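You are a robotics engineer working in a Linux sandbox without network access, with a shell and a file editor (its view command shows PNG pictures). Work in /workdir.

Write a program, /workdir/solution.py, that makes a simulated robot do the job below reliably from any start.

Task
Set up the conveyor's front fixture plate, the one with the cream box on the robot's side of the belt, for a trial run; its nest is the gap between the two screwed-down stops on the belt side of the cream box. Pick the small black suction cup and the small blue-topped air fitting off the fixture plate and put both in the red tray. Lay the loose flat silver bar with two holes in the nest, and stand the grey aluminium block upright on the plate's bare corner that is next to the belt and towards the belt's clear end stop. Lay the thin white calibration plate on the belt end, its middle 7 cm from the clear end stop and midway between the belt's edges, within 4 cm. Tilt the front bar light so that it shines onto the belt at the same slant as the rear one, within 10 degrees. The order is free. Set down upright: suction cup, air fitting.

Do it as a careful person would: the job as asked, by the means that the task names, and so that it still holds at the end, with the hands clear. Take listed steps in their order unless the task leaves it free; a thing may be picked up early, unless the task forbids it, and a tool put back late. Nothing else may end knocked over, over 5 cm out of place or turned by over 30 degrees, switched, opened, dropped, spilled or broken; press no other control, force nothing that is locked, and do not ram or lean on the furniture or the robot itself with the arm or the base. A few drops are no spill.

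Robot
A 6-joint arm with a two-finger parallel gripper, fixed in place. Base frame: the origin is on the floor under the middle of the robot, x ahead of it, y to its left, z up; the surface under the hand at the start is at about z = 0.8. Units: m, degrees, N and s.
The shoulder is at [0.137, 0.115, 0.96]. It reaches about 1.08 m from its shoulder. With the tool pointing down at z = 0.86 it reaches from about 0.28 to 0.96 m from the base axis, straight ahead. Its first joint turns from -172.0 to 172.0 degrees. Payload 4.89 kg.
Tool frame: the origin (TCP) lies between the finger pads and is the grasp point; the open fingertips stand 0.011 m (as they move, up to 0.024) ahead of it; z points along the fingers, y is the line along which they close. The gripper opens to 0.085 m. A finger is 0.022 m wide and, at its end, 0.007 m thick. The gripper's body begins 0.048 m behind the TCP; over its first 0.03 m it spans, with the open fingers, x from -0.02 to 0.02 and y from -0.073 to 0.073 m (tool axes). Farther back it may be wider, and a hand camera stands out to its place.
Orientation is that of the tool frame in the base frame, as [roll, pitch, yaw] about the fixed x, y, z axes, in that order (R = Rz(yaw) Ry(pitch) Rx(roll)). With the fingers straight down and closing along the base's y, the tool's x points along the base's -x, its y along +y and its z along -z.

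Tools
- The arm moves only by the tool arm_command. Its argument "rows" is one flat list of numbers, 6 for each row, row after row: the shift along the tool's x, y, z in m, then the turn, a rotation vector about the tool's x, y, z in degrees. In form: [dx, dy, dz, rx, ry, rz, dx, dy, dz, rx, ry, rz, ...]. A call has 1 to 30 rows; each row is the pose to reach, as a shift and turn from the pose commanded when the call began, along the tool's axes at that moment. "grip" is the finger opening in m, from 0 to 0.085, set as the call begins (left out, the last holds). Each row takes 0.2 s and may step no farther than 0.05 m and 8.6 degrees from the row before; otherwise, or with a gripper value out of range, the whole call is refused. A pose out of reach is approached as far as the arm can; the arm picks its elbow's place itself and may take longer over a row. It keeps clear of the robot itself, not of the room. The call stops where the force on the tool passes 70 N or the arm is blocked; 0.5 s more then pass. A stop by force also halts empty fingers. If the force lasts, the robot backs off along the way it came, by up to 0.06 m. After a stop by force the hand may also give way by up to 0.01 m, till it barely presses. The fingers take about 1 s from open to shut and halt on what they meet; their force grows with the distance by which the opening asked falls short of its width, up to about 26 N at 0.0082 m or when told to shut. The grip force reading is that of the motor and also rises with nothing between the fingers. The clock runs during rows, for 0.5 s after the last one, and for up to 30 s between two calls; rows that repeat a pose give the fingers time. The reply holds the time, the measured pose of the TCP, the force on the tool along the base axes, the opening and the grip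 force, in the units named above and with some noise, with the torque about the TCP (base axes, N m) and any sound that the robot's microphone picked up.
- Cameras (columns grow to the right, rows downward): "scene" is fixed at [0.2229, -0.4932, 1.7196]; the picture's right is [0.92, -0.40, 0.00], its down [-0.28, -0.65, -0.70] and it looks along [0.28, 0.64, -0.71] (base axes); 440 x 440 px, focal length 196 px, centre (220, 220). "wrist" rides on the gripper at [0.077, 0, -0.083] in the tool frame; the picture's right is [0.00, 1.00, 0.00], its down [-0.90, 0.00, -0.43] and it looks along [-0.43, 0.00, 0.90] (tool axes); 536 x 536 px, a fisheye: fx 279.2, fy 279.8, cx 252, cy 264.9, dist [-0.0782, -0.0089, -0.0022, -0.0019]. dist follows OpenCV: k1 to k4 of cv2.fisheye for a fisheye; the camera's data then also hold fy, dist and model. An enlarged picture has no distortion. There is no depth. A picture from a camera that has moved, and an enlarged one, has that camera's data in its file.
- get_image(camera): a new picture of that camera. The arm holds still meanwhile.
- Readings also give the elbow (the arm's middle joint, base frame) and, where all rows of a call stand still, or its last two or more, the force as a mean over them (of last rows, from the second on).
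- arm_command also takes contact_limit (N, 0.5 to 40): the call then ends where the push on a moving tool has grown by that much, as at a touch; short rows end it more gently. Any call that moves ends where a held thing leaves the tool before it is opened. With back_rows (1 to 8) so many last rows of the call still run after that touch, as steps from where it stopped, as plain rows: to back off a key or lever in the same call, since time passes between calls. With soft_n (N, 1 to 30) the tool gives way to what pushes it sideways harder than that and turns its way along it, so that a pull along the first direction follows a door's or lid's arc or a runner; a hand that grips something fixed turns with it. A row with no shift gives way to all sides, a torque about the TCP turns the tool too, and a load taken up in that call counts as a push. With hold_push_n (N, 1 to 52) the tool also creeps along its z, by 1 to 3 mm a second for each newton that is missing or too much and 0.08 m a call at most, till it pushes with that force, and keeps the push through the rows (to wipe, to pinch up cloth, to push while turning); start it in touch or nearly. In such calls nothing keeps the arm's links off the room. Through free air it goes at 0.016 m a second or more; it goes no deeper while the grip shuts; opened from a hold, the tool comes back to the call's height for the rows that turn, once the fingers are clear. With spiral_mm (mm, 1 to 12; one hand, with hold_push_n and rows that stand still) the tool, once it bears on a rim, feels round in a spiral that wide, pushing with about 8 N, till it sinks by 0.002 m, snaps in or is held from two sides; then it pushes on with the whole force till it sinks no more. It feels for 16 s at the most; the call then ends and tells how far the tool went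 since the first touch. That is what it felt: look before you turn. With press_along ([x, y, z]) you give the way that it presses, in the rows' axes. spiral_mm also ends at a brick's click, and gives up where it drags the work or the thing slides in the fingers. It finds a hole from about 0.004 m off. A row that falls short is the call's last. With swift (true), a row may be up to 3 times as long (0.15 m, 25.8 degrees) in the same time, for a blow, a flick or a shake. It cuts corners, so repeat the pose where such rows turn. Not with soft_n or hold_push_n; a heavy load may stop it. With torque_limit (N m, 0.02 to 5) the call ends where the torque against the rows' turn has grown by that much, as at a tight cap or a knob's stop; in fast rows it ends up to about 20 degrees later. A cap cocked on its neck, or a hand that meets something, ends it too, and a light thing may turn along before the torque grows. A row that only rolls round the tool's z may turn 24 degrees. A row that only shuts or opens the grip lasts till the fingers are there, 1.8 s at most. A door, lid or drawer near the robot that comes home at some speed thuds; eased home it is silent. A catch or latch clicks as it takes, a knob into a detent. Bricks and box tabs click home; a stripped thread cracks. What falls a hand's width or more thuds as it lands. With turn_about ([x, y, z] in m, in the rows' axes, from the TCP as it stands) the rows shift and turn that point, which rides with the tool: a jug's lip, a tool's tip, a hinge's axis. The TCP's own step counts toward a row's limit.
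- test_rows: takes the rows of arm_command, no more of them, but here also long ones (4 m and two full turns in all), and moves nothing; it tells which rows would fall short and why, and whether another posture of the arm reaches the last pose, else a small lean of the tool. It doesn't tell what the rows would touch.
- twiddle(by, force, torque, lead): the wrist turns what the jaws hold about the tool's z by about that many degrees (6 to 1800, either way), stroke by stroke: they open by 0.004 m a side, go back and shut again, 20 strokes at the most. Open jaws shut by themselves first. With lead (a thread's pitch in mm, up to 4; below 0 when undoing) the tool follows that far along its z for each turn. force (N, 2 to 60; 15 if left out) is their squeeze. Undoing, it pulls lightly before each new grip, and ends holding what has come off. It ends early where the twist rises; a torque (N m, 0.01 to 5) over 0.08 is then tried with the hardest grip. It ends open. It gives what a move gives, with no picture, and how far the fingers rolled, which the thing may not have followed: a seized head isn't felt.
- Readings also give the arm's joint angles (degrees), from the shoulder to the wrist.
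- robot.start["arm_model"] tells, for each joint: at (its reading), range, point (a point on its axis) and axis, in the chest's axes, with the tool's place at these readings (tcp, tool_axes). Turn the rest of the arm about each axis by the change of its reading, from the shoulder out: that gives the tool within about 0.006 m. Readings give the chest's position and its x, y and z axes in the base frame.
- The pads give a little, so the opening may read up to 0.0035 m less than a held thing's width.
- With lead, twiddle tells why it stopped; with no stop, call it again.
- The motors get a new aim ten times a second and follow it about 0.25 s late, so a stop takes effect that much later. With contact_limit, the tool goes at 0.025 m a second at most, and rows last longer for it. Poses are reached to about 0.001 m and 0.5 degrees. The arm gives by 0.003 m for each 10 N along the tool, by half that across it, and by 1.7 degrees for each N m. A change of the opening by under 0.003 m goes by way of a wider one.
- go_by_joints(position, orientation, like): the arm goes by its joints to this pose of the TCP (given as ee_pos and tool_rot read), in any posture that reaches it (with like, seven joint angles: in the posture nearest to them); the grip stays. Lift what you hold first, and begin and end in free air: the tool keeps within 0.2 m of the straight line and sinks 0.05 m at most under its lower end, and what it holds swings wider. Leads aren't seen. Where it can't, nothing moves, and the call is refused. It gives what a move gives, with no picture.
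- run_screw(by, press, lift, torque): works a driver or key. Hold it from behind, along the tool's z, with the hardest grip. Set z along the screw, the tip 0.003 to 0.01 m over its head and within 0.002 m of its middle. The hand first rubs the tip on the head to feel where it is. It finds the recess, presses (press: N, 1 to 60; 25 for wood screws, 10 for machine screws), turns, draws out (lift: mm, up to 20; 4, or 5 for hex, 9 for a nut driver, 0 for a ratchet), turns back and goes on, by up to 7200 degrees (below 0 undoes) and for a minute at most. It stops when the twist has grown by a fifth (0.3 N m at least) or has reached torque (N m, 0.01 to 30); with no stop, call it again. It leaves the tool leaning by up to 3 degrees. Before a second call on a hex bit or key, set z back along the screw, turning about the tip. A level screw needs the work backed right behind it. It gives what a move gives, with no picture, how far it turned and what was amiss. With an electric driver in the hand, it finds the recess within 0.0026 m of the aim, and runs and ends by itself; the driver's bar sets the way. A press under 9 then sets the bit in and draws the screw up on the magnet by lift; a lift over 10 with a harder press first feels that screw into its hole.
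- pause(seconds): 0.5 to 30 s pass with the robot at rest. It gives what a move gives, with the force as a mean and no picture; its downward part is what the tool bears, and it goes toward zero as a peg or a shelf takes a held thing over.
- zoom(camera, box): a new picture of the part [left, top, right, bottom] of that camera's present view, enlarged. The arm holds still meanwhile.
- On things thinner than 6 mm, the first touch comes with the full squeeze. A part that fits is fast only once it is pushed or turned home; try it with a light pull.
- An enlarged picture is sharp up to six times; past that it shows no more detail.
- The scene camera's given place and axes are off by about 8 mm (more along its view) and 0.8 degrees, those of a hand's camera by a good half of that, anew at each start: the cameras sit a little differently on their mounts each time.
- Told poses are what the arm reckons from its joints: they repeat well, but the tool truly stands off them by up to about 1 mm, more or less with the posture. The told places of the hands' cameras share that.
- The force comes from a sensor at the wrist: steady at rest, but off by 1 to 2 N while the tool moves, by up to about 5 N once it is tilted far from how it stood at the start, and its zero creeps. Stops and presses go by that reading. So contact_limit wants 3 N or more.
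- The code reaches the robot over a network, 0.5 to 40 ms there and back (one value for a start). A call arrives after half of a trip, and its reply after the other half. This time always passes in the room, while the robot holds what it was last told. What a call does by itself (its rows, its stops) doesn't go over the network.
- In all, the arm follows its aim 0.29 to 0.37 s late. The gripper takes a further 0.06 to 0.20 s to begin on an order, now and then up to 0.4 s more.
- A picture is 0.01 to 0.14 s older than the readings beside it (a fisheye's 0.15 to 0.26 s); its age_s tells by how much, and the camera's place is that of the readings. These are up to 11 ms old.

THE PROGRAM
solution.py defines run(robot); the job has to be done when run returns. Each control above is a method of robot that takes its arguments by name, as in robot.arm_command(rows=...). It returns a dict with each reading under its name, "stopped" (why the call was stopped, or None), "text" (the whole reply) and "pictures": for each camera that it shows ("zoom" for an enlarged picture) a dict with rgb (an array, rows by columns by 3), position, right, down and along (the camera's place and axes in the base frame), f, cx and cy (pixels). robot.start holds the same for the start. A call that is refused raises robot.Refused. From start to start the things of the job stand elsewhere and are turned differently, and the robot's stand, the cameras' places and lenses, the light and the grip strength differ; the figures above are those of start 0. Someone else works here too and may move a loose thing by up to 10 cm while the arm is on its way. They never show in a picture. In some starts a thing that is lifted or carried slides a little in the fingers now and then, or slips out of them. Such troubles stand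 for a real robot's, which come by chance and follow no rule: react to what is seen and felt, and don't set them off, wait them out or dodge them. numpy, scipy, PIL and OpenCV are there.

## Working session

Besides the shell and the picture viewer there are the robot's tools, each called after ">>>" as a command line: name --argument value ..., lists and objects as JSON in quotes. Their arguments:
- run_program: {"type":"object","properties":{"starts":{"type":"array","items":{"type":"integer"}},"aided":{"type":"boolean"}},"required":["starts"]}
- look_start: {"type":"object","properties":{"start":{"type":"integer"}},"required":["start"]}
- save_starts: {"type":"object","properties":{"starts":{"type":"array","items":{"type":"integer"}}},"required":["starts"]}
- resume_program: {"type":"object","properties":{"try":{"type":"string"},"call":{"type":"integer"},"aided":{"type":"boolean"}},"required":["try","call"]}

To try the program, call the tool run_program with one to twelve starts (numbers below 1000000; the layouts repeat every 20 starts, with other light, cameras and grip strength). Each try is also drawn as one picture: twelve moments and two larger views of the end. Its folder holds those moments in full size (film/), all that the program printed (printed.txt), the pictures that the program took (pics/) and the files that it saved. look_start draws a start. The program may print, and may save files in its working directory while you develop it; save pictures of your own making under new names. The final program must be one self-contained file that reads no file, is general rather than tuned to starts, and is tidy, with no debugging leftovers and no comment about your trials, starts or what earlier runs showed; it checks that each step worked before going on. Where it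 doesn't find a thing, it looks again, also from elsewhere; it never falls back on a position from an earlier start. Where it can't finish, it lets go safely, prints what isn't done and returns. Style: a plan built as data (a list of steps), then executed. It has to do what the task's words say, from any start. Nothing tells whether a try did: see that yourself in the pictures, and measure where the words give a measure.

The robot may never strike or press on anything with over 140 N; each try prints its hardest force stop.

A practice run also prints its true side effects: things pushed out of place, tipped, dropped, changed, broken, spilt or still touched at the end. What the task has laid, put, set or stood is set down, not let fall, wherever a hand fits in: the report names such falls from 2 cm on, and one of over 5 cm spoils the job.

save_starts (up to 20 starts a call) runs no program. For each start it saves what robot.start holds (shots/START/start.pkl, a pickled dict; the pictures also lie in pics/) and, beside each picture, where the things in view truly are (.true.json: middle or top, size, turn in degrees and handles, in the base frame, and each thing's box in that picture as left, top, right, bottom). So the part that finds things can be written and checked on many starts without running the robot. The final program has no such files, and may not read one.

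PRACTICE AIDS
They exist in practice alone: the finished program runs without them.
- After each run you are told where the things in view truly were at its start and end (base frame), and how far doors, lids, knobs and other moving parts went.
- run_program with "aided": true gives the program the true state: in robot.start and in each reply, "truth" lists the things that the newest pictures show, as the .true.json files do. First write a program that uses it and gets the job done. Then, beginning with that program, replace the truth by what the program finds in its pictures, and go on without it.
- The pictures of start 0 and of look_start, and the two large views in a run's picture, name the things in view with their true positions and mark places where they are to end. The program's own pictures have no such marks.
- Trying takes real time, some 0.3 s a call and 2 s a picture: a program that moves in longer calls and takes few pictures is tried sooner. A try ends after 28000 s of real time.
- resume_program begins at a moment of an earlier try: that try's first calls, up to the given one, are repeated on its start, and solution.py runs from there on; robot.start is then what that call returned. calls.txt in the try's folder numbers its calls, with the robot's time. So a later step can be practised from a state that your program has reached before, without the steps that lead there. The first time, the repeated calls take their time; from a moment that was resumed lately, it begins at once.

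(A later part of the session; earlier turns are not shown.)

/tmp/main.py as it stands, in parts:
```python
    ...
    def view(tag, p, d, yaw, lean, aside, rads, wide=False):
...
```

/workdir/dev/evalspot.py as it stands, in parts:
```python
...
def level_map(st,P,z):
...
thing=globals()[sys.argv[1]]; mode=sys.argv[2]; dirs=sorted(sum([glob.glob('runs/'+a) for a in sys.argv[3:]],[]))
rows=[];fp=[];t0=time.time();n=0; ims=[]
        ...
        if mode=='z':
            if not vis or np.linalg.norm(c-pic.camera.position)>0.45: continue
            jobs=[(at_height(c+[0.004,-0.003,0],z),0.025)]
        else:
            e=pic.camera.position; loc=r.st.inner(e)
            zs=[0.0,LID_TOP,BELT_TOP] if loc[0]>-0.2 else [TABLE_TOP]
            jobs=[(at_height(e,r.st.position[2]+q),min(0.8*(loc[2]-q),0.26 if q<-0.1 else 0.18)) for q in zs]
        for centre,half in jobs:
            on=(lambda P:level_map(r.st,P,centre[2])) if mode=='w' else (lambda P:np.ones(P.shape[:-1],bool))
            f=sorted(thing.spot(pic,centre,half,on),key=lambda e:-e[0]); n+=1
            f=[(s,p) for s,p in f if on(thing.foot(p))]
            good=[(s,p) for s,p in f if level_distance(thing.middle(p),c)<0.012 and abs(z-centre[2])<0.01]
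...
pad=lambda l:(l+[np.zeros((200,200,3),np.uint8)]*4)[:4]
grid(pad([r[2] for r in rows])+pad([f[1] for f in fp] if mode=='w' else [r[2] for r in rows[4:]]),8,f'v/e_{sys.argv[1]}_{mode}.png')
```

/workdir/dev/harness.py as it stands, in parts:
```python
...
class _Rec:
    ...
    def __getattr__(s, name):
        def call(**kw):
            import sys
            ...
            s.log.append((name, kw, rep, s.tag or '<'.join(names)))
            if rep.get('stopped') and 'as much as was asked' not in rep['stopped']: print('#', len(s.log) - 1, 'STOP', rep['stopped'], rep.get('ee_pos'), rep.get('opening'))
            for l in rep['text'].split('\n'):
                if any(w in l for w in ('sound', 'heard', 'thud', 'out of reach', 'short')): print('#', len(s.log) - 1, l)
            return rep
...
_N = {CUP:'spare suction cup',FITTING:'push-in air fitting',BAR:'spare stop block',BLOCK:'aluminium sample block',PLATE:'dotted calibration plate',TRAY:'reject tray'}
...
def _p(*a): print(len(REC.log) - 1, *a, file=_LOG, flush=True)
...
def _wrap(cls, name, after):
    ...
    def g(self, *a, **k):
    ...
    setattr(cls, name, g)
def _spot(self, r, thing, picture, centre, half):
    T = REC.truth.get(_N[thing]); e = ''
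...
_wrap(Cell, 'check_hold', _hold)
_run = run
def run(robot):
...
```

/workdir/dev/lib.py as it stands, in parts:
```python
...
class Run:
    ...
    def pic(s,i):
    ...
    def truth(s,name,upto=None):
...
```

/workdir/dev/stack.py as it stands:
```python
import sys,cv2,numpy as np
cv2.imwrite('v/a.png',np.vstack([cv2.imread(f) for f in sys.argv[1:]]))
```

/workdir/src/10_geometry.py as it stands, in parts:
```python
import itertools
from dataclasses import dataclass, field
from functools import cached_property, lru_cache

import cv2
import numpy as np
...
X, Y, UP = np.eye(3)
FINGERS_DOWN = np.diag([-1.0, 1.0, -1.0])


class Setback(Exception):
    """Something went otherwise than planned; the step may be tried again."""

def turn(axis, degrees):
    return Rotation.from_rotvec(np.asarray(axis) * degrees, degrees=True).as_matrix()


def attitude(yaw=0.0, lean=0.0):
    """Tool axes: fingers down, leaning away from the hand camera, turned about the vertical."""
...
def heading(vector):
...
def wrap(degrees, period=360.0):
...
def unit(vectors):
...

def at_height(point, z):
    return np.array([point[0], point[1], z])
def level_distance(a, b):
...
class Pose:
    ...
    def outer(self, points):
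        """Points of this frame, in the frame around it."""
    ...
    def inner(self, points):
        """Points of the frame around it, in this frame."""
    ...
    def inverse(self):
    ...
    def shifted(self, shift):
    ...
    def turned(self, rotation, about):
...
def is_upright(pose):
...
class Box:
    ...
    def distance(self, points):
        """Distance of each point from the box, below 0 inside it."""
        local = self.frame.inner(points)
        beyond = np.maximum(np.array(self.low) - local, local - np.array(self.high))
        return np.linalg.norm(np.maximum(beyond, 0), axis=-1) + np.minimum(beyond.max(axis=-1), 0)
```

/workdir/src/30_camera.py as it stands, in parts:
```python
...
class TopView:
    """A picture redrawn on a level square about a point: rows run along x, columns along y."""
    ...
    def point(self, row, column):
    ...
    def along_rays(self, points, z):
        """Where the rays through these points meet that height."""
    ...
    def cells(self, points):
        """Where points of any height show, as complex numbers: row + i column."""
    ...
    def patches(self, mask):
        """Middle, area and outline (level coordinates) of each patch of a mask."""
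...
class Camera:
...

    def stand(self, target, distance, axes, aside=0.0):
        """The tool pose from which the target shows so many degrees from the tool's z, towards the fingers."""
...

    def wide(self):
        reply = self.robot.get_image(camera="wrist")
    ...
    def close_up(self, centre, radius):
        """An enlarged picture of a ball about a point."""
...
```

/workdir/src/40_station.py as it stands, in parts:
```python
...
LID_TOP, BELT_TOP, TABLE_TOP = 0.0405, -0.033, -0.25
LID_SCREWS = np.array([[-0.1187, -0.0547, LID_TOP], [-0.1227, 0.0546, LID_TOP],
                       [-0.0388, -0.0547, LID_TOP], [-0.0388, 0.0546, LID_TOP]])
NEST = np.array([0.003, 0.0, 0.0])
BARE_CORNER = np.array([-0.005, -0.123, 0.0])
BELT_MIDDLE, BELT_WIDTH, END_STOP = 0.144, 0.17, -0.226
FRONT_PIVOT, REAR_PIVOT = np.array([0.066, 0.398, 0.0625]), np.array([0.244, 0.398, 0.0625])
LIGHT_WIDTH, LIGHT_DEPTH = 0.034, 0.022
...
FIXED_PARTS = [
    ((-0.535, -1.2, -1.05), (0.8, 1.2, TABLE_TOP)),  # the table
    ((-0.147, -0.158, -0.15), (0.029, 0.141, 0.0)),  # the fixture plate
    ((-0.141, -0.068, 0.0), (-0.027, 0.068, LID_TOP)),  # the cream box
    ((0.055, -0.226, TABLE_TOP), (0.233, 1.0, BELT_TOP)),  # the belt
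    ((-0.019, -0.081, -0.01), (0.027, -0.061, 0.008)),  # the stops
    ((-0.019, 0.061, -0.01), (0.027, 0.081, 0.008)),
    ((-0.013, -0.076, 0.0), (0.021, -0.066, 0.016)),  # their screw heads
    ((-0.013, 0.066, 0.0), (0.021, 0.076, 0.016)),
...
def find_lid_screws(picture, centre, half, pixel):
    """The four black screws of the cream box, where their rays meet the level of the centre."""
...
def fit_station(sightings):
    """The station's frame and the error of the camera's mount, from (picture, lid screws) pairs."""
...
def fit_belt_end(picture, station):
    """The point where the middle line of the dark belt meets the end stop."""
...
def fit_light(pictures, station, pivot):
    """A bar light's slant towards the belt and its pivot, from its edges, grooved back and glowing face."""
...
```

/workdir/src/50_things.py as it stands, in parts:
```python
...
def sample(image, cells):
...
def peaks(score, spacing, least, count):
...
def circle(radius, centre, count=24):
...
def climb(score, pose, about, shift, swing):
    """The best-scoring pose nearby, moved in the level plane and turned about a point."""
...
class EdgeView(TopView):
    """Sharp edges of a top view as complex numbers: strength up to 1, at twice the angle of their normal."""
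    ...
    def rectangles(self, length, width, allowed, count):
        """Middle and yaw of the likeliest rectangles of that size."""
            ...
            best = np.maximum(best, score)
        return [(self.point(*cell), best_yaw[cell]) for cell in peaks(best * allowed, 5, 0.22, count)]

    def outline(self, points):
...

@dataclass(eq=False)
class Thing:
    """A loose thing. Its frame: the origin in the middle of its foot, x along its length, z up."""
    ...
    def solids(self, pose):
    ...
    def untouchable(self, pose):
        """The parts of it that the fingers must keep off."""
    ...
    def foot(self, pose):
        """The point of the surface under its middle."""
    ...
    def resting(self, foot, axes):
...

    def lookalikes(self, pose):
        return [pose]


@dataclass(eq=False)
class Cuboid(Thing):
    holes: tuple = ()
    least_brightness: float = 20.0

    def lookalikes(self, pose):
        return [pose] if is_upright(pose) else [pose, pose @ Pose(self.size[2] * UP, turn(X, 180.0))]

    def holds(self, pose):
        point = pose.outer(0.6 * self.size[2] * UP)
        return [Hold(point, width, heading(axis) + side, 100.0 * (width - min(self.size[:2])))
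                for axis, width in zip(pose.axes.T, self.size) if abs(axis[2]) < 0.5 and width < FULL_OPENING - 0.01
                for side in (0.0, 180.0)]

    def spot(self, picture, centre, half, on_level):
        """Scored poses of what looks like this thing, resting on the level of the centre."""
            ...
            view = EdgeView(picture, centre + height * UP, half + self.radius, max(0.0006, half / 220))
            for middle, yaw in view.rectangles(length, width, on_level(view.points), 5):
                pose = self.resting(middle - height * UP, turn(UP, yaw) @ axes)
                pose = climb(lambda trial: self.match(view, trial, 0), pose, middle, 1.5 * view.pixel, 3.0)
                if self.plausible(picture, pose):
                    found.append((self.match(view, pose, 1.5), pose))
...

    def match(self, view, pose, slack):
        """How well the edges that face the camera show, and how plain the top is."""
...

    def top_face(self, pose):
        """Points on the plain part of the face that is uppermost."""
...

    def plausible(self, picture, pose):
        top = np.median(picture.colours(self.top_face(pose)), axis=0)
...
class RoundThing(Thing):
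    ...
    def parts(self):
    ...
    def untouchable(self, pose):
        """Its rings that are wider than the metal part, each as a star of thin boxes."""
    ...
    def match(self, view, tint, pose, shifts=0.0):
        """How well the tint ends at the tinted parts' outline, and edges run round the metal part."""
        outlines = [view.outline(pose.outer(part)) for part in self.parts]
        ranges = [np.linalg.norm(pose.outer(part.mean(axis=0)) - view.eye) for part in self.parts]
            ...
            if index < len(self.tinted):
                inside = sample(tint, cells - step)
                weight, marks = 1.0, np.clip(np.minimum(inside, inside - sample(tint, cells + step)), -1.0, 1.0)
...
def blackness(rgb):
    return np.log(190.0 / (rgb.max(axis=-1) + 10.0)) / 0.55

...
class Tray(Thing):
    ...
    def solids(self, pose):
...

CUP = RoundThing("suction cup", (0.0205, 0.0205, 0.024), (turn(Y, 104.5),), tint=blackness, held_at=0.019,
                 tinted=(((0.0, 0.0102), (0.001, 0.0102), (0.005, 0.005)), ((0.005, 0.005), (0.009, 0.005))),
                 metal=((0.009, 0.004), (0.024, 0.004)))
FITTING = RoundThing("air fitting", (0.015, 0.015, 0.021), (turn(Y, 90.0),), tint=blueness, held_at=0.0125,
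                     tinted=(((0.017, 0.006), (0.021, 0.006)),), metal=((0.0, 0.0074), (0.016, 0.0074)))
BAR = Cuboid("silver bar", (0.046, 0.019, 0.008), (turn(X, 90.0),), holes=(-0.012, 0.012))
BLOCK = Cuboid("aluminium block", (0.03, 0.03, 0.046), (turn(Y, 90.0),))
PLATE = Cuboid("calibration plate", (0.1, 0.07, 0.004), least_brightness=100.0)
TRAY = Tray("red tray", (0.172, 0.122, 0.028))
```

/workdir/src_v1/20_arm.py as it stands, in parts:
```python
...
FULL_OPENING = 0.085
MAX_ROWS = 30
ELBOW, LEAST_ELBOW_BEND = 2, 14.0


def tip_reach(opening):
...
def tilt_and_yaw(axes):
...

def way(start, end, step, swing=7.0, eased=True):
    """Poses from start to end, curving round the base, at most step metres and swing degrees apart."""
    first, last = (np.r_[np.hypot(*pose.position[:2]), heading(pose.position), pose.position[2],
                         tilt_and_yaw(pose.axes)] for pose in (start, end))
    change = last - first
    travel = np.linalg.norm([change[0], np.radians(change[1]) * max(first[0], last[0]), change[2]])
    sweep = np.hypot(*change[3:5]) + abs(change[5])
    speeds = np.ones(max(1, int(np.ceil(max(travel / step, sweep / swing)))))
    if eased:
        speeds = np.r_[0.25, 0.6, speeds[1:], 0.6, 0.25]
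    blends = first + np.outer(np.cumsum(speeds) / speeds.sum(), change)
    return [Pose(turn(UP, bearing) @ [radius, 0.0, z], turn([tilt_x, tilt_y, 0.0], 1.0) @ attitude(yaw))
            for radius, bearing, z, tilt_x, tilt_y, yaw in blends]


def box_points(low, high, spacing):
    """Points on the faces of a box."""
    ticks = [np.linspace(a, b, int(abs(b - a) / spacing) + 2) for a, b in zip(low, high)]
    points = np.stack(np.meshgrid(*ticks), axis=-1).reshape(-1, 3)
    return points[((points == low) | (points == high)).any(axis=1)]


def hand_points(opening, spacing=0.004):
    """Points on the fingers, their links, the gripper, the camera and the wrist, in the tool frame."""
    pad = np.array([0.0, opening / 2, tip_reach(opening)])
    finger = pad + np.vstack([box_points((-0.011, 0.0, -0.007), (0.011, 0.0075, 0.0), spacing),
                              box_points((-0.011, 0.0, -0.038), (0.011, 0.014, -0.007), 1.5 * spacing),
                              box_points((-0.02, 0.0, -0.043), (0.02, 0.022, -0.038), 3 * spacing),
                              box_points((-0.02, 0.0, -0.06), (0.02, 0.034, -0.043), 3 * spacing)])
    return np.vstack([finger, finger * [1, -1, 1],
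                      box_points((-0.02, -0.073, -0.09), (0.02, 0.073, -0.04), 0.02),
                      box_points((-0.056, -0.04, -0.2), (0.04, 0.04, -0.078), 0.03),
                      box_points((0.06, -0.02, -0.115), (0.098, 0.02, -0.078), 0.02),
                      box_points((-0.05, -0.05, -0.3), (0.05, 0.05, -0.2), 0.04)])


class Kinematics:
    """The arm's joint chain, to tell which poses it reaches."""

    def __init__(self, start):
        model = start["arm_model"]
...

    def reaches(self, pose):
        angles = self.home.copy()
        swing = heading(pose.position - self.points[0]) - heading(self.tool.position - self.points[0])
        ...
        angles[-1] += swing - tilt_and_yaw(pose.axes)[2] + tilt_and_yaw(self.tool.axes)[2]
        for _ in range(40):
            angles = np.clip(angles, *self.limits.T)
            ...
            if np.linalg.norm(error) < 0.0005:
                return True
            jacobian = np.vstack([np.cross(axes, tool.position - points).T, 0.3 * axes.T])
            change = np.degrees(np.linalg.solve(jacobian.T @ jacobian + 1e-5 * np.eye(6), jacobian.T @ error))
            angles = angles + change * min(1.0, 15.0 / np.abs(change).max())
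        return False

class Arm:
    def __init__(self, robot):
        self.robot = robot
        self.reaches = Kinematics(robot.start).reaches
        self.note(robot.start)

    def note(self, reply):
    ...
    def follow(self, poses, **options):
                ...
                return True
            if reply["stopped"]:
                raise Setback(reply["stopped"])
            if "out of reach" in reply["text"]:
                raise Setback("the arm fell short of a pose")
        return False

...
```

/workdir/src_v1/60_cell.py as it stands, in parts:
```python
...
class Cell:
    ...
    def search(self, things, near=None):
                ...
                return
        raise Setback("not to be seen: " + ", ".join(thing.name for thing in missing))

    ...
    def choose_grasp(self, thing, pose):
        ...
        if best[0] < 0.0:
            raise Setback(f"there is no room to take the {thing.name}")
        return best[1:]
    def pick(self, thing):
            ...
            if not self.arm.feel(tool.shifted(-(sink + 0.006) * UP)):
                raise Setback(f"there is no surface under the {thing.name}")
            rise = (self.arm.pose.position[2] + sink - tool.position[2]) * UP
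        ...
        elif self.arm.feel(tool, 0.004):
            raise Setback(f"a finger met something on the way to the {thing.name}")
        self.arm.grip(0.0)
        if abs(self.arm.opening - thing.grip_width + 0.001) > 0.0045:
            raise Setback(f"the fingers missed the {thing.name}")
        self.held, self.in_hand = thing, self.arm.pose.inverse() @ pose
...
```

View /workdir/v/a.png

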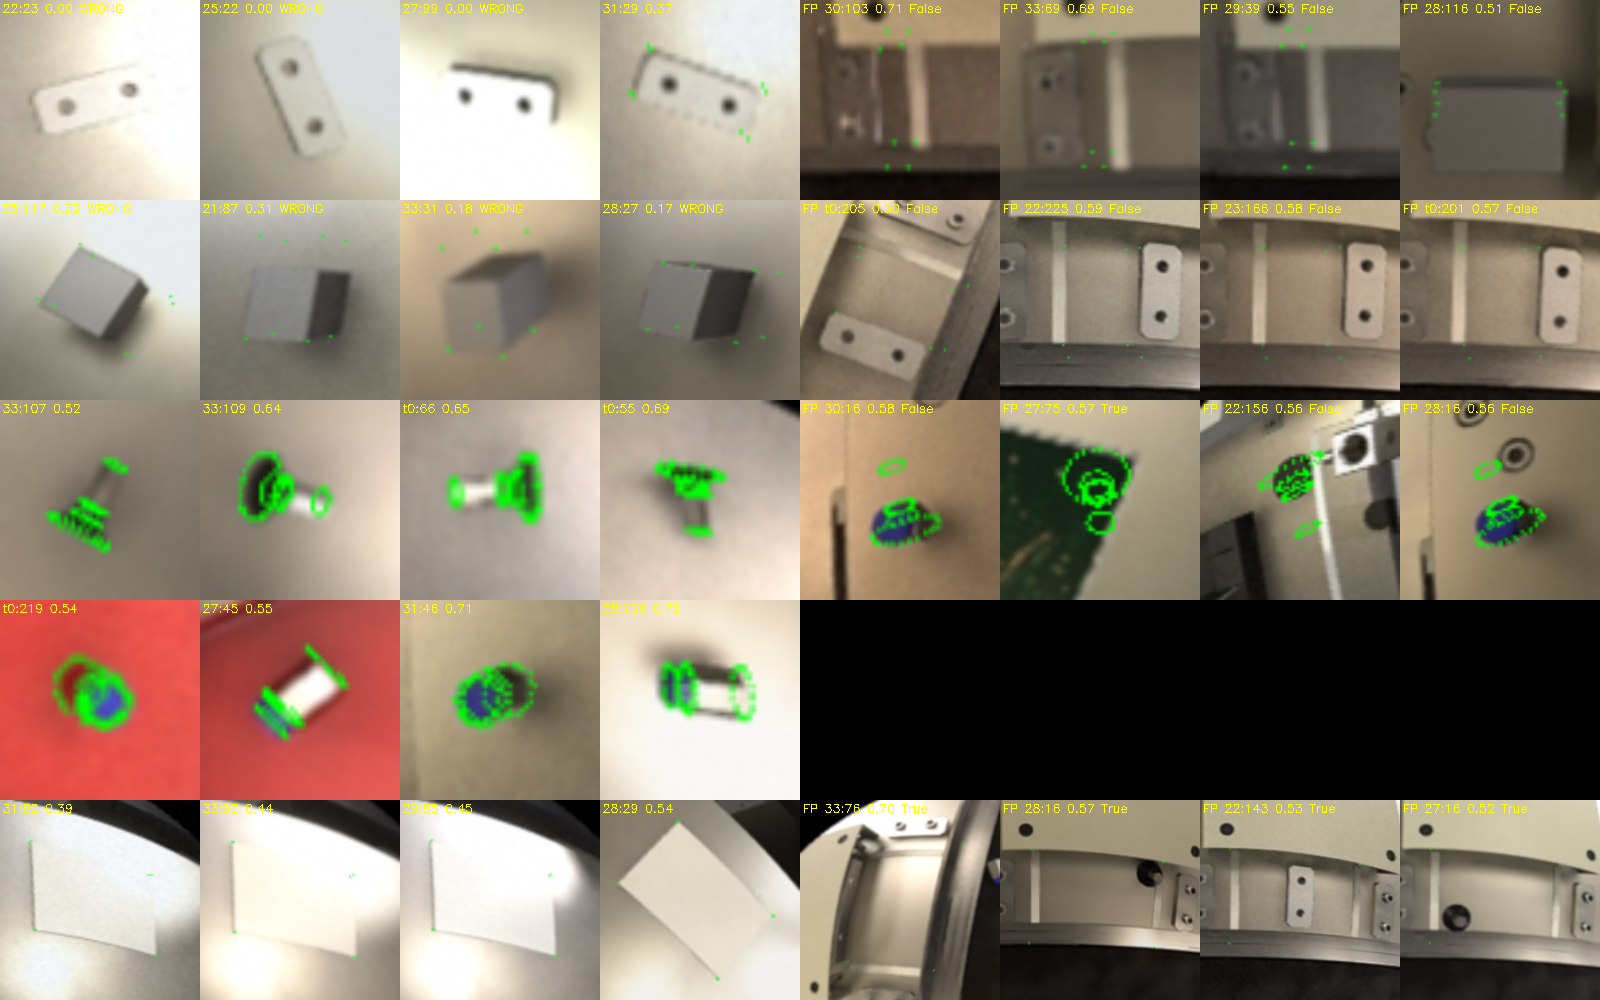

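```bash
cd /workdir && python3 - <<'E'
p='src/50_things.py'; s=open(p).read()
s=s.replace('''        return [(self.point(*cell), best_yaw[cell]) for cell in peaks(best * allowed, 5, 0.22, count)]
''','''        best -= 0.7 * ndimage.uniform_filter(np.abs(self.edges), int(0.55 * min(rows, columns)) | 1)
        return [(self.point(*cell), best_yaw[cell]) for cell in peaks(best * allowed, 9, 0.15, count)]
''')
s=s.replace('''            for middle, yaw in view.rectangles(length, width, on_level(view.points), 5):
                pose = self.resting(middle - height * UP, turn(UP, yaw) @ axes)
                pose = climb(lambda trial: self.match(view, trial, 0), pose, middle, 1.5 * view.pixel, 3.0)
''','''            guesses = [self.resting(middle - height * UP, turn(UP, yaw) @ axes)
                       for middle, yaw in view.rectangles(length, width, on_level(view.points), 40)]
            for pose in sorted(guesses, key=lambda guess: -self.match(view, guess, 2.0))[:4]:
                pose = climb(lambda trial: self.match(view, trial, 0), pose, self.middle(pose), 1.5 * view.pixel, 3.0)
''')
a=s.index("    def match(self, view, pose, slack):"); b=s.index("    def top_face")
s=s[:a]+'''    def edges(self, view, pose, first=-0.75, last=0.75):
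        """That stretch of each edge that faces the camera: those round the top, and the others."""
        half = np.array(self.size) / 2
        eye = pose.inner(view.eye) - half[2] * UP
        facing = {(axis, way): way * eye[axis] - half[axis] > 0.06 * np.linalg.norm(eye)
                  for axis in range(3) for way in (1, -1)}
        top, others = [], []
        for faces in itertools.combinations(facing, 2):
            if faces[0][0] != faces[1][0] and any(facing[face] for face in faces):
                shares = np.tile(np.linspace(first, last, 24)[:, None], 3)
                for axis, way in faces:
                    shares[:, axis] = way
                on_top = any(way * pose.axes[2, axis] > 0.7 for axis, way in faces)
                (top if on_top else others).append(pose.outer((shares + UP) * half))
        return top, others

    def match(self, view, pose, slack):
        """How well its edges and holes show; with some slack, also how well they end and how plain the top is."""
        top, others = self.edges(view, pose)
        face = self.size[2] * (pose.inner(view.eye)[2] > 0)
        holes = [pose.outer(circle(0.003, (offset, 0.0, face))) for offset in self.holes]
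        weights = [1.0] * len(top) + [2.0] * len(holes) + [20.0 * min(self.size)] * len(others)
        support = view.support(np.array(top + holes + others), slack)
        if not slack:
            return np.average(support, weights=weights)
        support = np.minimum(support / 0.6, 1.0)
        running_on = np.minimum(*(view.support(np.array(self.edges(view, pose, 1.2 * way, 1.7 * way)[0]), slack)
                                  for way in (1, -1)))
        clutter = np.abs(sample(view.edges, view.cells(self.top_face(pose)))).mean()
        return (0.75 * np.average(support, weights=weights) + 0.25 * support[:len(top + holes)].min()
                - 0.3 * np.sort(running_on)[-2] - clutter)

'''+s[b:]
s=s.replace("    return np.log(190.0 / (rgb.max(axis=-1) + 10.0)) / 0.55","    return np.log(220.0 / (rgb.max(axis=-1) + 1.5 * np.ptp(rgb, axis=-1) + 10.0)) / 0.55")
s=s.replace("metal=((0.0, 0.0074), (0.016, 0.0074))","metal=((0.0, 0.0072), (0.016, 0.0072))")
s=s.replace("(0.009, 0.004), (0.024, 0.004)","(0.009, 0.0039), (0.024, 0.0039)")
open(p,'w').write(s)
p='dev/evalspot.py'; s=open(p).read()
s=s.replace("pad([f[1] for f in fp] if mode=='w' else [r[2] for r in rows[4:]])","pad([f[1] for f in fp])")
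s=s.replace("""            if not vis or np.linalg.norm(c-pic.camera.position)>0.45: continue
            jobs=[(at_height(c+[0.004,-0.003,0],z),0.025)]
""","""            jobs=[(at_height(c+[0.004,-0.003,0],z),0.025)]
            if not vis or np.linalg.norm(c-pic.camera.position)>0.45:
                vis=False; e=pic.camera.position; H=len(pic.rgb)/2
                ray=pic.camera.axes@[(H-pic.data['cx'])/pic.data['f'],(H-pic.data['cy'])/pic.data['f'],1]
                q=r.st.position[2]+(0 if r.st.inner(e)[0]>-0.2 else TABLE_TOP)
                jobs=[(e+ray*(q-e[2])/ray[2],0.025)]
                if not level_map(r.st,jobs[0][0],q): continue
""")
s=s.replace("f=[(s,p) for s,p in f if on(thing.foot(p))]","f=[(s,p) for s,p in f if level_map(r.st,thing.foot(p),centre[2])]")
open(p,'w').write(s)
E
(for t in CUP PLATE; do for m in w z; do python3 dev/evalspot.py $t $m '008*' '009*' '010*'; done; done) & (for t in BAR BLOCK; do for m in w z; do python3 dev/evalspot.py $t $m '008*' '009*' '010*'; done; done); wait; python3 dev/stack.py v/e_BAR_z.png v/e_BLOCK_w.png v/e_BLOCK_z.png v/e_CUP_z.png
```

```text
suction cup w 34 true [0.53 0.61 0.64 0.66 0.67 0.68 0.7  0.7  0.72 0.74] med 0.87 tipped [0.53 0.61 0.64 0.66 0.67 0.7  0.7  0.72] err [1.5 2.2 2.8] FP [0.57 0.57 0.56 0.56 0.55 0.55 0.55 0.54] 0.88s
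silver bar w 64 true [0.47 0.48 0.5  0.52 0.54 0.61 0.63 0.66 0.67 0.67] med 0.78 tipped [] err [1.2 2.  2.7] FP [0.79 0.75 0.62 0.6  0.59 0.59 0.58 0.58] 1.06s
suction cup z 64 true [0.49 0.59 0.64 0.65 0.65 0.73 0.74 0.75 0.75 0.8 ] med 0.97 tipped [0.59 0.74 0.75 0.75 0.82 0.82 0.83 0.83] err [1.2 2.2 4. ] FP [0.72 0.67 0.66 0.62 0.6  0.6  0.6  0.59] 0.30s
silver bar z 84 true [-0.34 -0.32 -0.23  0.19  0.56  0.69  0.72  0.74  0.76  0.77] med 0.88 tipped [] err [ 1.1  2.2 11.9] FP [0.7  0.69 0.66 0.65 0.65 0.64 0.6  0.59] 0.23s
calibration plate w 35 true [0.43 0.49 0.51 0.58 0.67 0.68 0.69 0.73 0.77 0.8 ] med 0.87 tipped [] err [0.8 1.7 2.1] FP [0.81 0.56 0.55 0.55 0.53 0.53 0.52 0.52] 0.76s
aluminium block w 69 true [0.43 0.48 0.53 0.54 0.54 0.57 0.6  0.63 0.65 0.66] med 0.77 tipped [0.54 0.54 0.67 0.67 0.68 0.69 0.71 0.73] err [1.4 2.1 3. ] FP [0.63 0.63 0.62 0.61 0.6  0.6  0.52 0.52] 0.87s
calibration plate z 31 true [0.81 0.83 0.84 0.84 0.85 0.87 0.88 0.88 0.88 0.89] med 0.92 tipped [] err [0.8 1.2 1.7] FP [0.76 0.76 0.76 0.74 0.74 0.72 0.71 0.67] 0.17s
aluminium block z 84 true [0.54 0.56 0.56 0.66 0.67 0.68 0.7  0.7  0.71 0.72] med 0.84 tipped [0.66 0.71 0.75 0.77 0.8  0.81 0.81 0.82] err [1.1 1.8 3.1] FP [0.82 0.79 0.76 0.73 0.73 0.72 0.7  0.69] 0.18s
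```

View /workdir/v/a.png

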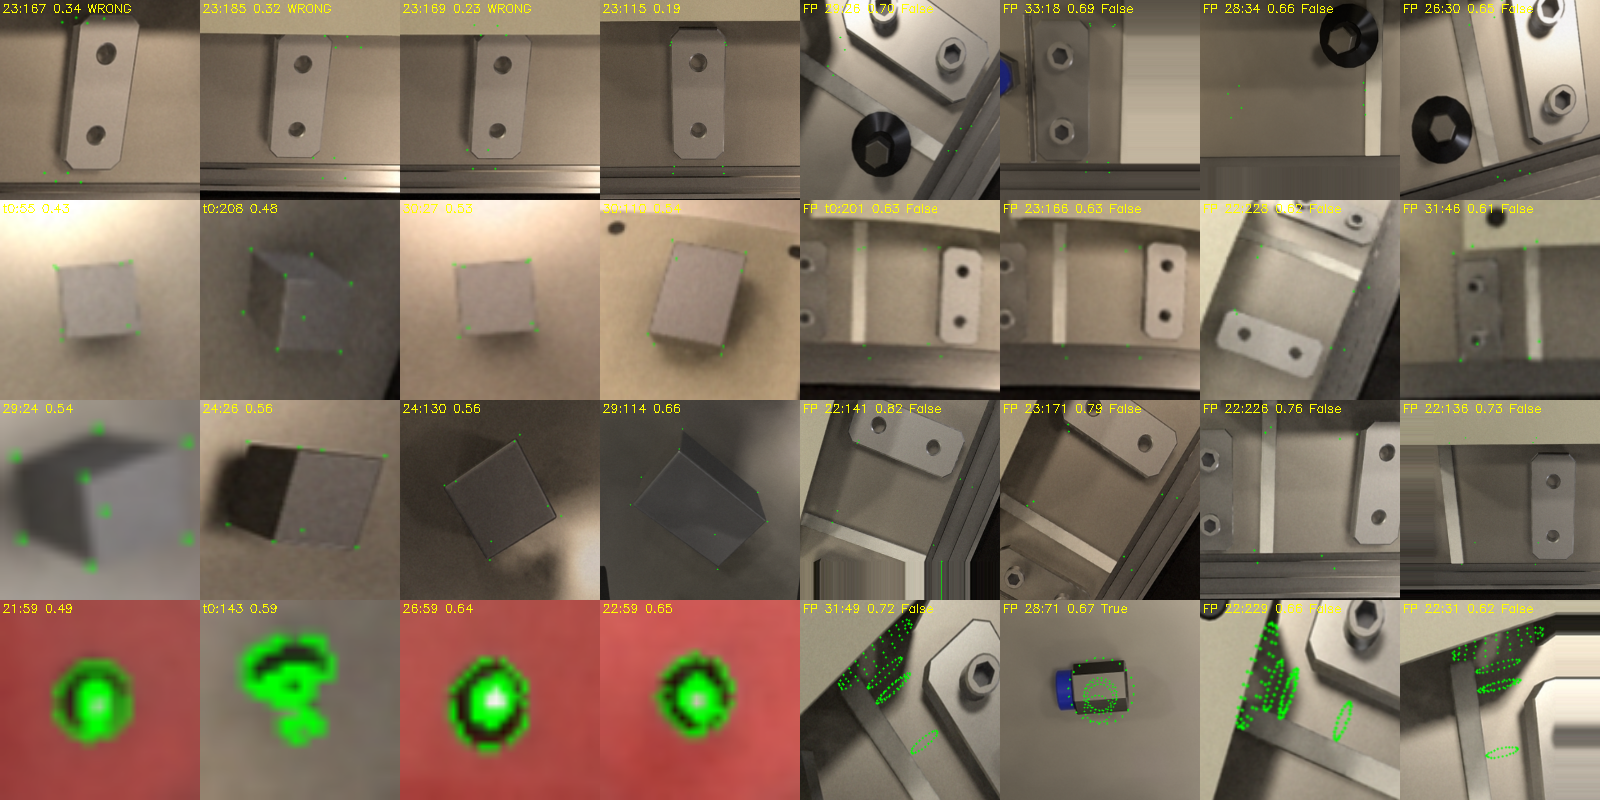

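```bash
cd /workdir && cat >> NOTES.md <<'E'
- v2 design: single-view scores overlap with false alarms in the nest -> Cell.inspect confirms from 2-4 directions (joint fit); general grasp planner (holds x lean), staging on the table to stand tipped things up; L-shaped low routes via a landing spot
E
python3 - <<'E'
p='src/50_things.py'; s=open(p).read()
# Thing: common view/fit
s=s.replace('''    def lookalikes(self, pose):
        return [pose]

''','''    def lookalikes(self, pose):
        return [pose]

    def view(self, picture, centre, half):
        return EdgeView(picture, centre + min(self.size) * UP, half + 1.8 * self.radius, max(0.0006, half / 220))

    def fit(self, views, pose):
        """Score (up to 1) and pose of its best match to all these views, near a pose."""
        pose = climb(lambda trial: sum(self.match(view, trial) for view in views) / len(views),
                     pose, self.middle(pose), 2.0 * views[0].pixel, 0.1 / self.radius)
        return float(np.mean([self.score(view, pose) for view in views])), pose

    def score(self, view, pose):
        return self.match(view, pose)

''')
a=s.index("    def spot(self, picture, centre, half, on_level):"); b=s.index("    def edges(self")
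s=s[:a]+'''    def guesses(self, view, level, allowed):
        """Rough poses of what might be this thing, resting on that level."""
        found = []
        for axes in (np.eye(3), *self.tipped):
            length, width, height = np.abs(axes) @ self.size
            scale = (view.eye[2] - view.points[0, 0, 2]) / (view.eye[2] - level - height)
            poses = [self.resting(view.along_rays(middle, level + height) - height * UP, turn(UP, yaw) @ axes)
                     for middle, yaw in view.rectangles(scale * length, scale * width, allowed, 40)]
            found += sorted(poses, key=lambda pose: -self.score(view, pose))[:3]
        return found

'''+s[b:]
a=s.index("    def match(self, view, pose, slack):"); b=s.index("    def top_face")
s=s[:a]+'''    def supports(self, view, pose, slack):
        """How well the edges round its top, its holes and its other edges show, and what each counts."""
        top, others = self.edges(view, pose)
        face = self.size[2] * (pose.inner(view.eye)[2] > 0)
        holes = [pose.outer(circle(0.003, (offset, 0.0, face))) for offset in self.holes]
        weights = [1.0] * len(top) + [2.0] * len(holes) + [20.0 * min(self.size)] * len(others)
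        return view.support(np.array(top + holes + others), slack), np.array(weights)

    def match(self, view, pose):
        support, weights = self.supports(view, pose, 0.0)
        return np.average(support, weights=weights)

    def score(self, view, pose):
        """High where all its edges show and end at its corners, round a plain top without colour."""
        face = view.cells(self.top_face(pose))
        colour = np.median([sample(view.rgb[..., channel], face) for channel in range(3)], axis=1)
        if colour.mean() < self.least_brightness or colour.min() < 0.45 * colour.max():
            return 0.0
        support, weights = self.supports(view, pose, 2.0)
        support = np.minimum(support / 0.6, 1.0)
        running_on = np.minimum(*(view.support(np.array(self.edges(view, pose, 1.2 * way, 1.7 * way)[0]), 1.5)
                                  for way in (1, -1)))
        return (0.75 * np.average(support, weights=weights) + 0.25 * support[weights >= 1.0].min()
                - 0.3 * np.sort(running_on)[-2] - np.abs(sample(view.edges, face)).mean())

'''+s[b:]
a=s.index("    def plausible(self"); b=s.index("@dataclass(eq=False)\nclass RoundThing")
s=s[:a].rstrip()+"\n\n\n"+s[b:]
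a=s.index("    def spot(self, picture, centre, half, on_level):"); b=s.index("        outlines = [view.outline")
s=s[:a]+'''    def view(self, picture, centre, half):
        view = EdgeView(picture, centre + 0.008 * UP, half + 2 * self.radius, max(0.0004, half / 300))
        view.tint = self.tint(cv2.GaussianBlur(view.rgb, (0, 0), 0.8))
        return view

    def guesses(self, view, level, allowed):
        """Rough poses of what might be this thing, resting on that level."""
        near, around = (cv2.GaussianBlur(view.tint, (0, 0), reach / view.pixel) for reach in (0.003, 0.009))
        steps = np.arange(-0.005, 0.0051, 0.001) / view.pixel
        shifts = (steps + 1j * steps[:, None]).reshape(-1, 1)
        rests = [np.eye(3)] + [turn(UP, yaw) @ axes for axes in self.tipped for yaw in range(0, 360, 20)]
        found = []
        for cell in peaks((near - around) * view.seen * allowed, 15, 0.15, len(view.seen) // 65):
            trials = []
            for axes in rests:
                pose = self.resting(level * UP, axes)
                mark = pose.outer(self.parts[0].mean(axis=0))
                pose = pose.shifted(view.along_rays(view.point(*cell), mark[2]) - mark)
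                scores = self.match(view, pose, shifts)
                shift = shifts[np.argmax(scores), 0] * view.pixel
                trials.append((scores.max(), pose.shifted([shift.real, shift.imag, 0.0])))
            found += [pose for score, pose in (trials[0], max(trials[1:], key=first_of)) if score > 0.4]
        return found

    def match(self, view, pose, shifts=0.0):
        """How well the tint ends at the tinted parts' outline, and edges run round the metal part."""
'''+s[b:]
s=s.replace("sample(tint, ","sample(view.tint, ")
a=s.index("    def spot(self, picture, centre, half, on_level):"); b=s.index("CUP = RoundThing")
s=s[:a]+'''    def view(self, picture, centre, half):
        view = TopView(picture, centre + self.size[2] * UP, half + 1.2 * self.radius, 0.001)
        red, green, blue = np.moveaxis(cv2.GaussianBlur(view.rgb, (0, 0), 1.0), -1, 0)
        view.tint = cv2.GaussianBlur(1.0 * (red > 1.4 * np.maximum(green, blue) + 12.0), (0, 0), 1.5)
        return view

    def guesses(self, view, level, allowed):
        """Rough poses of red patches about as large as the tray."""
        found = []
        for _, _, outline in view.patches(view.tint > 0.5):
            middle, sides, yaw = cv2.minAreaRect(outline.astype(np.float32))
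            if np.abs(np.sort(sides)[::-1] - self.size[:2]).max() < 0.045:
                found.append(Pose(at_height(middle, level), turn(UP, yaw + 90.0 * (sides[0] < sides[1]))))
        return found

    def match(self, view, pose, slack=0.003):
        """How well the red ends at that part of its rim that is in view."""
        half, shares = np.array(self.size) / 2, np.linspace(-0.8, 0.8, 15)[:, None]
        inner, outer = (view.cells(pose.outer(np.vstack([
            (side + shares * np.cross(UP, side) + 2 * UP) * half + beyond * side for side in (X, Y, -X, -Y)])))
            for beyond in (-slack, slack))
        shown = sample(view.seen.view(np.uint8), inner) * sample(view.seen.view(np.uint8), outer)
        return ((sample(view.tint, inner) - sample(view.tint, outer)) * shown).sum() / max(shown.sum(), 12)

    def score(self, view, pose):
        return self.match(view, pose, 0.008)


'''+s[b:]
open(p,'w').write(s)

p='src/10_geometry.py'; s=open(p).read()
s=s.replace("from functools import cached_property, lru_cache\n","from functools import cached_property, lru_cache\nfrom operator import itemgetter\n")
s=s.replace("FINGERS_DOWN = np.diag([-1.0, 1.0, -1.0])\n","FINGERS_DOWN = np.diag([-1.0, 1.0, -1.0])\nfirst_of = itemgetter(0)\n")
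s=s.replace('''def at_height(point, z):''','''def angle_between(axes, other):
    return float(np.degrees(Rotation.from_matrix(axes @ other.T).magnitude()))


def at_height(point, z):''')
s=s.replace('''        local = self.frame.inner(points)
        beyond = np.maximum(np.array(self.low) - local, local - np.array(self.high))
        return np.linalg.norm(np.maximum(beyond, 0), axis=-1) + np.minimum(beyond.max(axis=-1), 0)
''','''        x, y, z = beyond = self.beyond(points)
        return np.sqrt((np.maximum(beyond, 0) ** 2).sum(axis=0)) + np.minimum(np.maximum(np.maximum(x, y), z), 0)

    def beyond(self, points):
        """How far the points lie outside the box along each of its axes."""
        local = self.frame.inner(points)
        return np.moveaxis(np.maximum(np.array(self.low) - local, local - np.array(self.high)), -1, 0)


def clearance(points, boxes, enough):
    """Distance of each point from the nearest box, counted up to enough."""
    low, high = points.reshape(-1, 3).min(axis=0), points.reshape(-1, 3).max(axis=0)
    room = np.full(points.shape[:-1], enough)
    for box in boxes:
        if (box.beyond((low + high) / 2) < (high - low) / 2 @ np.abs(box.frame.axes) + enough).all():
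            room = np.minimum(room, box.distance(points))
    return room


def box_points(low, high, spacing):
    """Points on the faces of a box."""
    ticks = [np.linspace(a, b, int(abs(b - a) / spacing) + 2) for a, b in zip(low, high)]
    points = np.stack(np.meshgrid(*ticks), axis=-1).reshape(-1, 3)
    return points[((points == low) | (points == high)).any(axis=1)]
''')
open(p,'w').write(s)

p='src/20_arm.py'; s=open(p).read()
a=s.index("def way("); b=s.index("class Kinematics")
s=s[:a]+'''def way(start, end, step, swing=7.0, eased=True):
    """Poses from start to end, keeping their distance from the base, about step metres and swing degrees apart."""
    line = np.linspace(start.position, end.position, 41)
    radii = np.hypot(line[:, 0], line[:, 1])
    line[:, :2] *= np.maximum(min(radii[0], radii[-1], 0.45) / radii, 1.0)[:, None]
    run = np.r_[0.0, np.cumsum(np.linalg.norm(np.diff(line, axis=0), axis=1) + 1e-9)]
    first, last = tilt_and_yaw(start.axes), tilt_and_yaw(end.axes)
    sweep = np.hypot(*(last - first)[:2]) + abs(last[2] - first[2])
    speeds = np.ones(int(np.ceil(max(run[-1] / step, sweep / swing))))
    if eased:
        speeds = np.r_[0.25, 0.6, speeds[1:], 0.6, 0.25]
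    poses = []
    for share in np.cumsum(speeds) / speeds.sum():
        tilt_x, tilt_y, yaw = first + share * (last - first)
        position = np.array([np.interp(share * run[-1], run, coordinate) for coordinate in line.T])
        poses.append(Pose(position, turn([tilt_x, tilt_y, 0.0], 1.0) @ attitude(yaw)))
    return poses


@lru_cache(maxsize=64)
def finger_points(opening, spacing=0.004):
    """Points on the two fingers, in the tool frame."""
    finger = np.vstack([box_points((-0.011, 0.0, -0.007), (0.011, 0.0075, 0.0), spacing),
                        box_points((-0.011, 0.0, -0.038), (0.011, 0.014, -0.007), 1.5 * spacing)])
    finger += [0.0, opening / 2, tip_reach(opening)]
    return np.vstack([finger, finger * [1, -1, 1]])


@lru_cache(maxsize=64)
def hand_points(opening):
    """Points on the fingers' links, the gripper's body and the camera, in the tool frame."""
    link = np.vstack([box_points((-0.02, 0.0, -0.043), (0.02, 0.022, -0.038), 0.015),
                      box_points((-0.02, 0.0, -0.06), (0.02, 0.034, -0.043), 0.018)])
    link += [0.0, opening / 2, tip_reach(opening)]
    return np.vstack([link, link * [1, -1, 1],
                      box_points((-0.02, -0.073, -0.09), (0.02, 0.073, -0.04), 0.026),
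                      box_points((-0.056, -0.04, -0.2), (0.04, 0.04, -0.078), 0.033),
                      box_points((0.06, -0.02, -0.115), (0.098, 0.02, -0.078), 0.021)])


'''+s[b:]
s=s.replace('''    def reaches(self, pose):
        angles = self.home.copy()''','''    def links(self, pose):
        """Points along the forearm and the wrist with the tool at this pose; None if it is out of reach."""
        angles = self.home.copy()''')
s=s.replace('''                return True
            jacobian''','''                wrist = points[4] + axes[4] * ((points[5] - points[4]) @ axes[4])
                return np.vstack([np.linspace(points[2], points[3], 7), np.linspace(points[3], points[4], 3),
                                  np.linspace(points[4], wrist, 3)])
            jacobian''')
s=s.replace('''15.0 / np.abs(change).max())
        return False''','''15.0 / np.abs(change).max())
        return None''').replace("for _ in range(40):","for _ in range(24):")
s=s.replace("        self.reaches = Kinematics(robot.start).reaches\n        self.note(robot.start)\n","""        self.links = Kinematics(robot.start).links
        self.note(robot.start)

    def reaches(self, pose):
        return self.links(pose) is not None

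    def within_reach(self, pose, about=None, most=40.0):
        \"\"\"The pose, leant outwards about a point as little as the arm needs to reach it; None if that fails.\"\"\"
        about = pose.position if about is None else about
        leant = (pose.turned(turn(unit(np.cross(about, UP)), lean), about) for lean in np.linspace(0.0, most, 11)[1:])
        return next(filter(self.reaches, itertools.chain([pose], leant if np.hypot(*about[:2]) > 0.6 else [])), None)
""")
s=s.replace('''            if "out of reach" in reply["text"]:
                raise Setback("the arm fell short of a pose")
''','''            if np.linalg.norm(self.pose.position - pose.position) > 0.02 or angle_between(self.pose.axes, pose.axes) > 6:
                raise Setback("the arm fell short of a pose")
''')
s=s.replace('''            if reply["stopped"]:
                raise Setback(reply["stopped"])
''','''            if reply["stopped"]:
                raise (Slip if "left the tool" in reply["stopped"] else Setback)(reply["stopped"])
''')
s=s.replace("ELBOW, LEAST_ELBOW_BEND = 2, 14.0\n","ELBOW, LEAST_ELBOW_BEND = 2, 14.0\nLINK_RADIUS = 0.062\n")
open(p,'w').write(s)

p='src/10_geometry.py'; s=open(p).read()
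s=s.replace('''def turn(axis''','''class Slip(Setback):
    """The held thing has left the fingers."""


def turn(axis''',1)
open(p,'w').write(s)

p='src/30_camera.py'; s=open(p).read()
a=s.index("    def stand("); b=s.index("    def wide(")
s=s[:a]+'''    def stand(self, target, height, axes, ahead=0.0, aside=0.0):
        """The tool pose with the camera that high over the target, which shows so many degrees from the tool's z."""
        ray = axes @ [-np.tan(np.radians(ahead)), np.tan(np.radians(aside)), 1.0]
        return Pose(target + ray * height / ray[2] - axes @ self.mount.position, axes)

'''+s[b:]
open(p,'w').write(s)

p='src/40_station.py'; s=open(p).read()
s=s.replace('''    ((-0.013, -0.076, 0.0), (0.021, -0.066, 0.016)),''','''    ((-0.027, -0.05, -0.01), (0.029, -0.044, 0.002)),  # the strips in the nest
    ((-0.027, 0.044, -0.01), (0.029, 0.05, 0.002)),
    ((-0.013, -0.076, 0.0), (0.021, -0.066, 0.016)),''').replace("# their screw heads","# the stops' screw heads")
open(p,'w').write(s)
E
rm src/60_cell.py
cat > src/60_looking.py <<'E'
# ---------------------------------------------------------------- getting about

TRAVEL_ROOM = 0.02
CARRY_HEIGHT = 0.06  # over the table, clear of the tallest loose thing


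class Workspace:
    """The arm at the station, with what is known of the things there."""

    def __init__(self, robot):
        self.arm = Arm(robot)
        self.rest = self.arm.pose
        self.station, self.belt_end = None, None
        self.places = {}
        self.held, self.in_hand = None, None

    def obstacles(self, but=None):
        return ([Box(self.station, *part) for part in FIXED_PARTS]
                + [box for thing, pose in self.places.items() if thing is not but for box in thing.solids(pose)])

    def level_under(self, points, but=None):
        """The height of the surface under each point, or of the top of what it lies in."""
        level = np.zeros(points.shape[:-1])
        for box in self.obstacles(but):
            if is_upright(box.frame) and box.frame.position[2] + box.low[2] < points[..., 2].max() + 0.02:
                top = box.frame.position[2] + box.high[2]
                level = np.maximum(level, top * (np.maximum(*box.beyond(points)[:2]) < 0))
        return level

    def over_table(self, pose):
        x, _, z = self.station.inner(pose.position)
        return x < -0.2 or z < -0.1

    def arm_fits(self, tool, boxes):
        links = self.arm.links(tool)
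        return links is not None and clearance(links, boxes, 0.1).min() > LINK_RADIUS

    def open_spots(self, thing, xs, ys):
        """Points of the table on this grid of the station, by how free they are and how near to the first."""
        spots = self.station.outer([[x, y, TABLE_TOP] for x in xs for y in ys])
        others = [other.box(pose) for other, pose in self.places.items() if other is not thing]
        worth = clearance(spots, others, thing.radius + 0.05) - 0.2 * np.linalg.norm(spots - spots[0], axis=1)
        return spots[np.argsort(-worth)]

    def passable(self, stations):
        """Whether the arm and what it holds have room on the way through these poses."""
        points = [finger_points(self.arm.opening, 0.012), hand_points(self.arm.opening)]
        points = np.vstack(points + ([self.in_hand.outer(self.held.points)] if self.held else []))
        poses = stations[:1] + [pose for ends in zip(stations, stations[1:]) for pose in way(*ends, 0.02, 8.0, False)]
        boxes = self.obstacles()
        rooms = clearance(np.array([pose.outer(points) for pose in poses]), boxes, TRAVEL_ROOM).min(axis=1)
        for pose, room in zip(poses[1:], rooms[1:]):
            near_ends = [rooms[end] + 0.2 * level_distance(pose.position, poses[end].position) for end in (0, -1)]
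            if room < min(TRAVEL_ROOM, *near_ends) - 0.003:
                return False
        return rooms[-1] > 0.0 and all(self.arm_fits(pose, boxes) for pose in poses[:1:-2])

    def legs(self, start, end):
        """Stations of the lowest free way up, across and down to the end; None if there is none."""
        if not self.held and self.passable([start, end]):
            return [end]
        lowest = max(start.position[2], end.position[2])
        for height in lowest + np.array([0.0, 0.015, 0.03, 0.045, 0.06, 0.09, 0.13, 0.18]):
            raised = [self.arm.within_reach(Pose(at_height(pose.position, height), pose.axes))
                      for pose in (start, end) if pose.position[2] < height - 0.005]
            if all(raised) and self.passable([start, *raised, end]):
                return [*raised, end]
        return None

    def detours(self, start, end):
        """Poses to go by, the best first. A held thing changes level over a free spot of the table."""
        if self.held and self.over_table(start) != self.over_table(end):
            upper = end if self.over_table(start) else start
            lane = np.clip(self.station.inner(upper.position)[1], -0.125, 0.05)
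            hanging = upper.position - self.held.foot(upper @ self.in_hand)
            for spot in self.open_spots(self.held, (-0.27, -0.3, -0.34), lane + np.array([0, 3, -3, 6, -6]) / 100)[:5]:
                yield [Pose(spot + CARRY_HEIGHT * UP + hanging, upper.axes)]
        yield []
        out, back = (pose.shifted(self.station.axes @ [-0.11, 0.0, 0.01]) for pose in (start, end))
        middle = self.station @ Pose(np.array([-0.32, 0.05, -0.08]), attitude())
        yield from ([back], [out], [middle], [middle, back], [out, middle], [out, middle, back])

    def route(self, start, end):
        for detour in self.detours(start, end):
            stations = []
            for ends in zip([start, *detour], [*detour, end]):
                legs = self.legs(*ends)
                if legs is None:
                    break
                stations += legs
            else:
                return stations
        return None

    def try_travel(self, target):
        """Go to a pose in free air, round whatever lies between; tells whether there was a way."""
        stations = target and self.route(self.arm.pose, target)
        if stations:
            self.arm.move(*stations, step=0.035 if self.held else 0.045)
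        return bool(stations)

    def travel(self, target):
        if not self.try_travel(target):
            raise Setback("there is no free way to a place")


# ---------------------------------------------------------------- looking

STATION_LOOKOUTS = [(0.70, -5.0, 15.0), (0.68, -25.0, 10.0), (0.68, 18.0, 10.0), (0.55, 0.0, 0.0), (0.70, 0.0, 35.0)]
CALIBRATION_VIEWS = [(0, 0, 0.2), (-90, 0, 0.2), (-90, 30, 0.19), (0, 35, 0.22), (90, 30, 0.19), (90, 0, 0.2)]
ON_STATION, ON_TABLE = (0.0, LID_TOP, BELT_TOP), (TABLE_TOP,)
LOOKOUTS = [  # x, y and height of the camera, the hand's yaw, the levels in view
    (-0.005, -0.06, 0.23, 0, ON_STATION), (0.0, 0.08, 0.24, -70, ON_STATION), (-0.08, -0.11, 0.23, 50, ON_STATION),
    (0.11, -0.14, 0.22, -80, ON_STATION), (-0.37, -0.08, 0.33, 0, ON_TABLE), (-0.37, 0.22, 0.36, 0, ON_TABLE),
    (-0.29, 0.05, 0.3, -80, ON_TABLE), (-0.29, -0.17, 0.3, -90, ON_TABLE), (-0.27, 0.28, 0.3, -60, ON_TABLE),
    (-0.38, -0.28, 0.36, 20, ON_TABLE), (-0.35, 0.48, 0.38, 20, ON_TABLE), (-0.42, -0.02, 0.28, 40, ON_TABLE),
    (-0.1, -0.33, 0.38, -30, ON_TABLE), (-0.4, -0.52, 0.38, -30, ON_TABLE)]
SURE = {2: 0.76, 3: 0.65, 4: 0.58}  # the score at which so many close views confirm a thing


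class Eyes:
    """Finds the station and the things with the hand camera."""

    def __init__(self, robot, space):
        self.space, self.arm = space, space.arm
        self.camera = Camera(robot, self.arm)
        self.last_seen = {}

    def viewpoint(self, target, height, axes, ahead=0.0, aside=0.0):
        return self.arm.within_reach(self.camera.stand(target, height, axes, ahead, aside), target)

    def find_station(self):
        """Find the station by its cream box and learn how the hand camera sits on its mount."""
        for radius, bearing, lean in STATION_LOOKOUTS:
            self.arm.move(Pose(turn(UP, bearing) @ [radius, 0.0, 1.3], attitude(bearing, lean)))
            picture = self.camera.wide()
            screws = find_lid_screws(picture, at_height(self.arm.pose.position, 0.8 - TABLE_TOP + LID_TOP), 0.3, 0.0008)
            if screws is None:
                continue
            station = fit_station([(picture, screws)])[0]
            lid, sightings = station.outer(LID_SCREWS.mean(axis=0)), []
            for pose in filter(None, (self.viewpoint(lid, height, attitude(station.yaw + yaw, lean), 8.0)
                                      for yaw, lean, height in CALIBRATION_VIEWS)):
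                self.arm.move(pose)
                picture = self.camera.close_up(lid, 0.08)
                screws = find_lid_screws(picture, lid, 0.095, 0.00025)
                if screws is not None:
                    sightings.append((picture, screws))
            if len(sightings) >= len(CALIBRATION_VIEWS) - 2:
                self.space.station, self.camera.error = fit_station(sightings)
                return
        raise Setback("the fixture plate's cream box is not to be seen")

    def find_belt_end(self):
        station = self.space.station
        end = station.outer([BELT_MIDDLE, END_STOP + 0.04, BELT_TOP])
        for yaw, lean, height in ((0.0, 25.0, 0.24), (-30.0, 15.0, 0.22), (20.0, 35.0, 0.24)):
            if self.space.try_travel(self.viewpoint(end, height, attitude(station.yaw + yaw, lean), 5.0)):
                self.space.belt_end = fit_belt_end(self.camera.close_up(end, 0.12), station)
                if self.space.belt_end is not None:
                    return
        raise Setback("the belt's end is not to be seen")

    def sightings(self, thing, view, level):
        """Scored poses of what looks like the thing on a surface about that high, the likeliest first."""
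        grid = view.points[::8, ::8] * [1, 1, 0] + level * UP
        allowed = ndimage.maximum_filter(np.abs(self.space.level_under(grid, thing) - level) < 0.01, 5)
        allowed = np.kron(allowed, np.ones((8, 8)))[:len(view.seen), :len(view.seen)]
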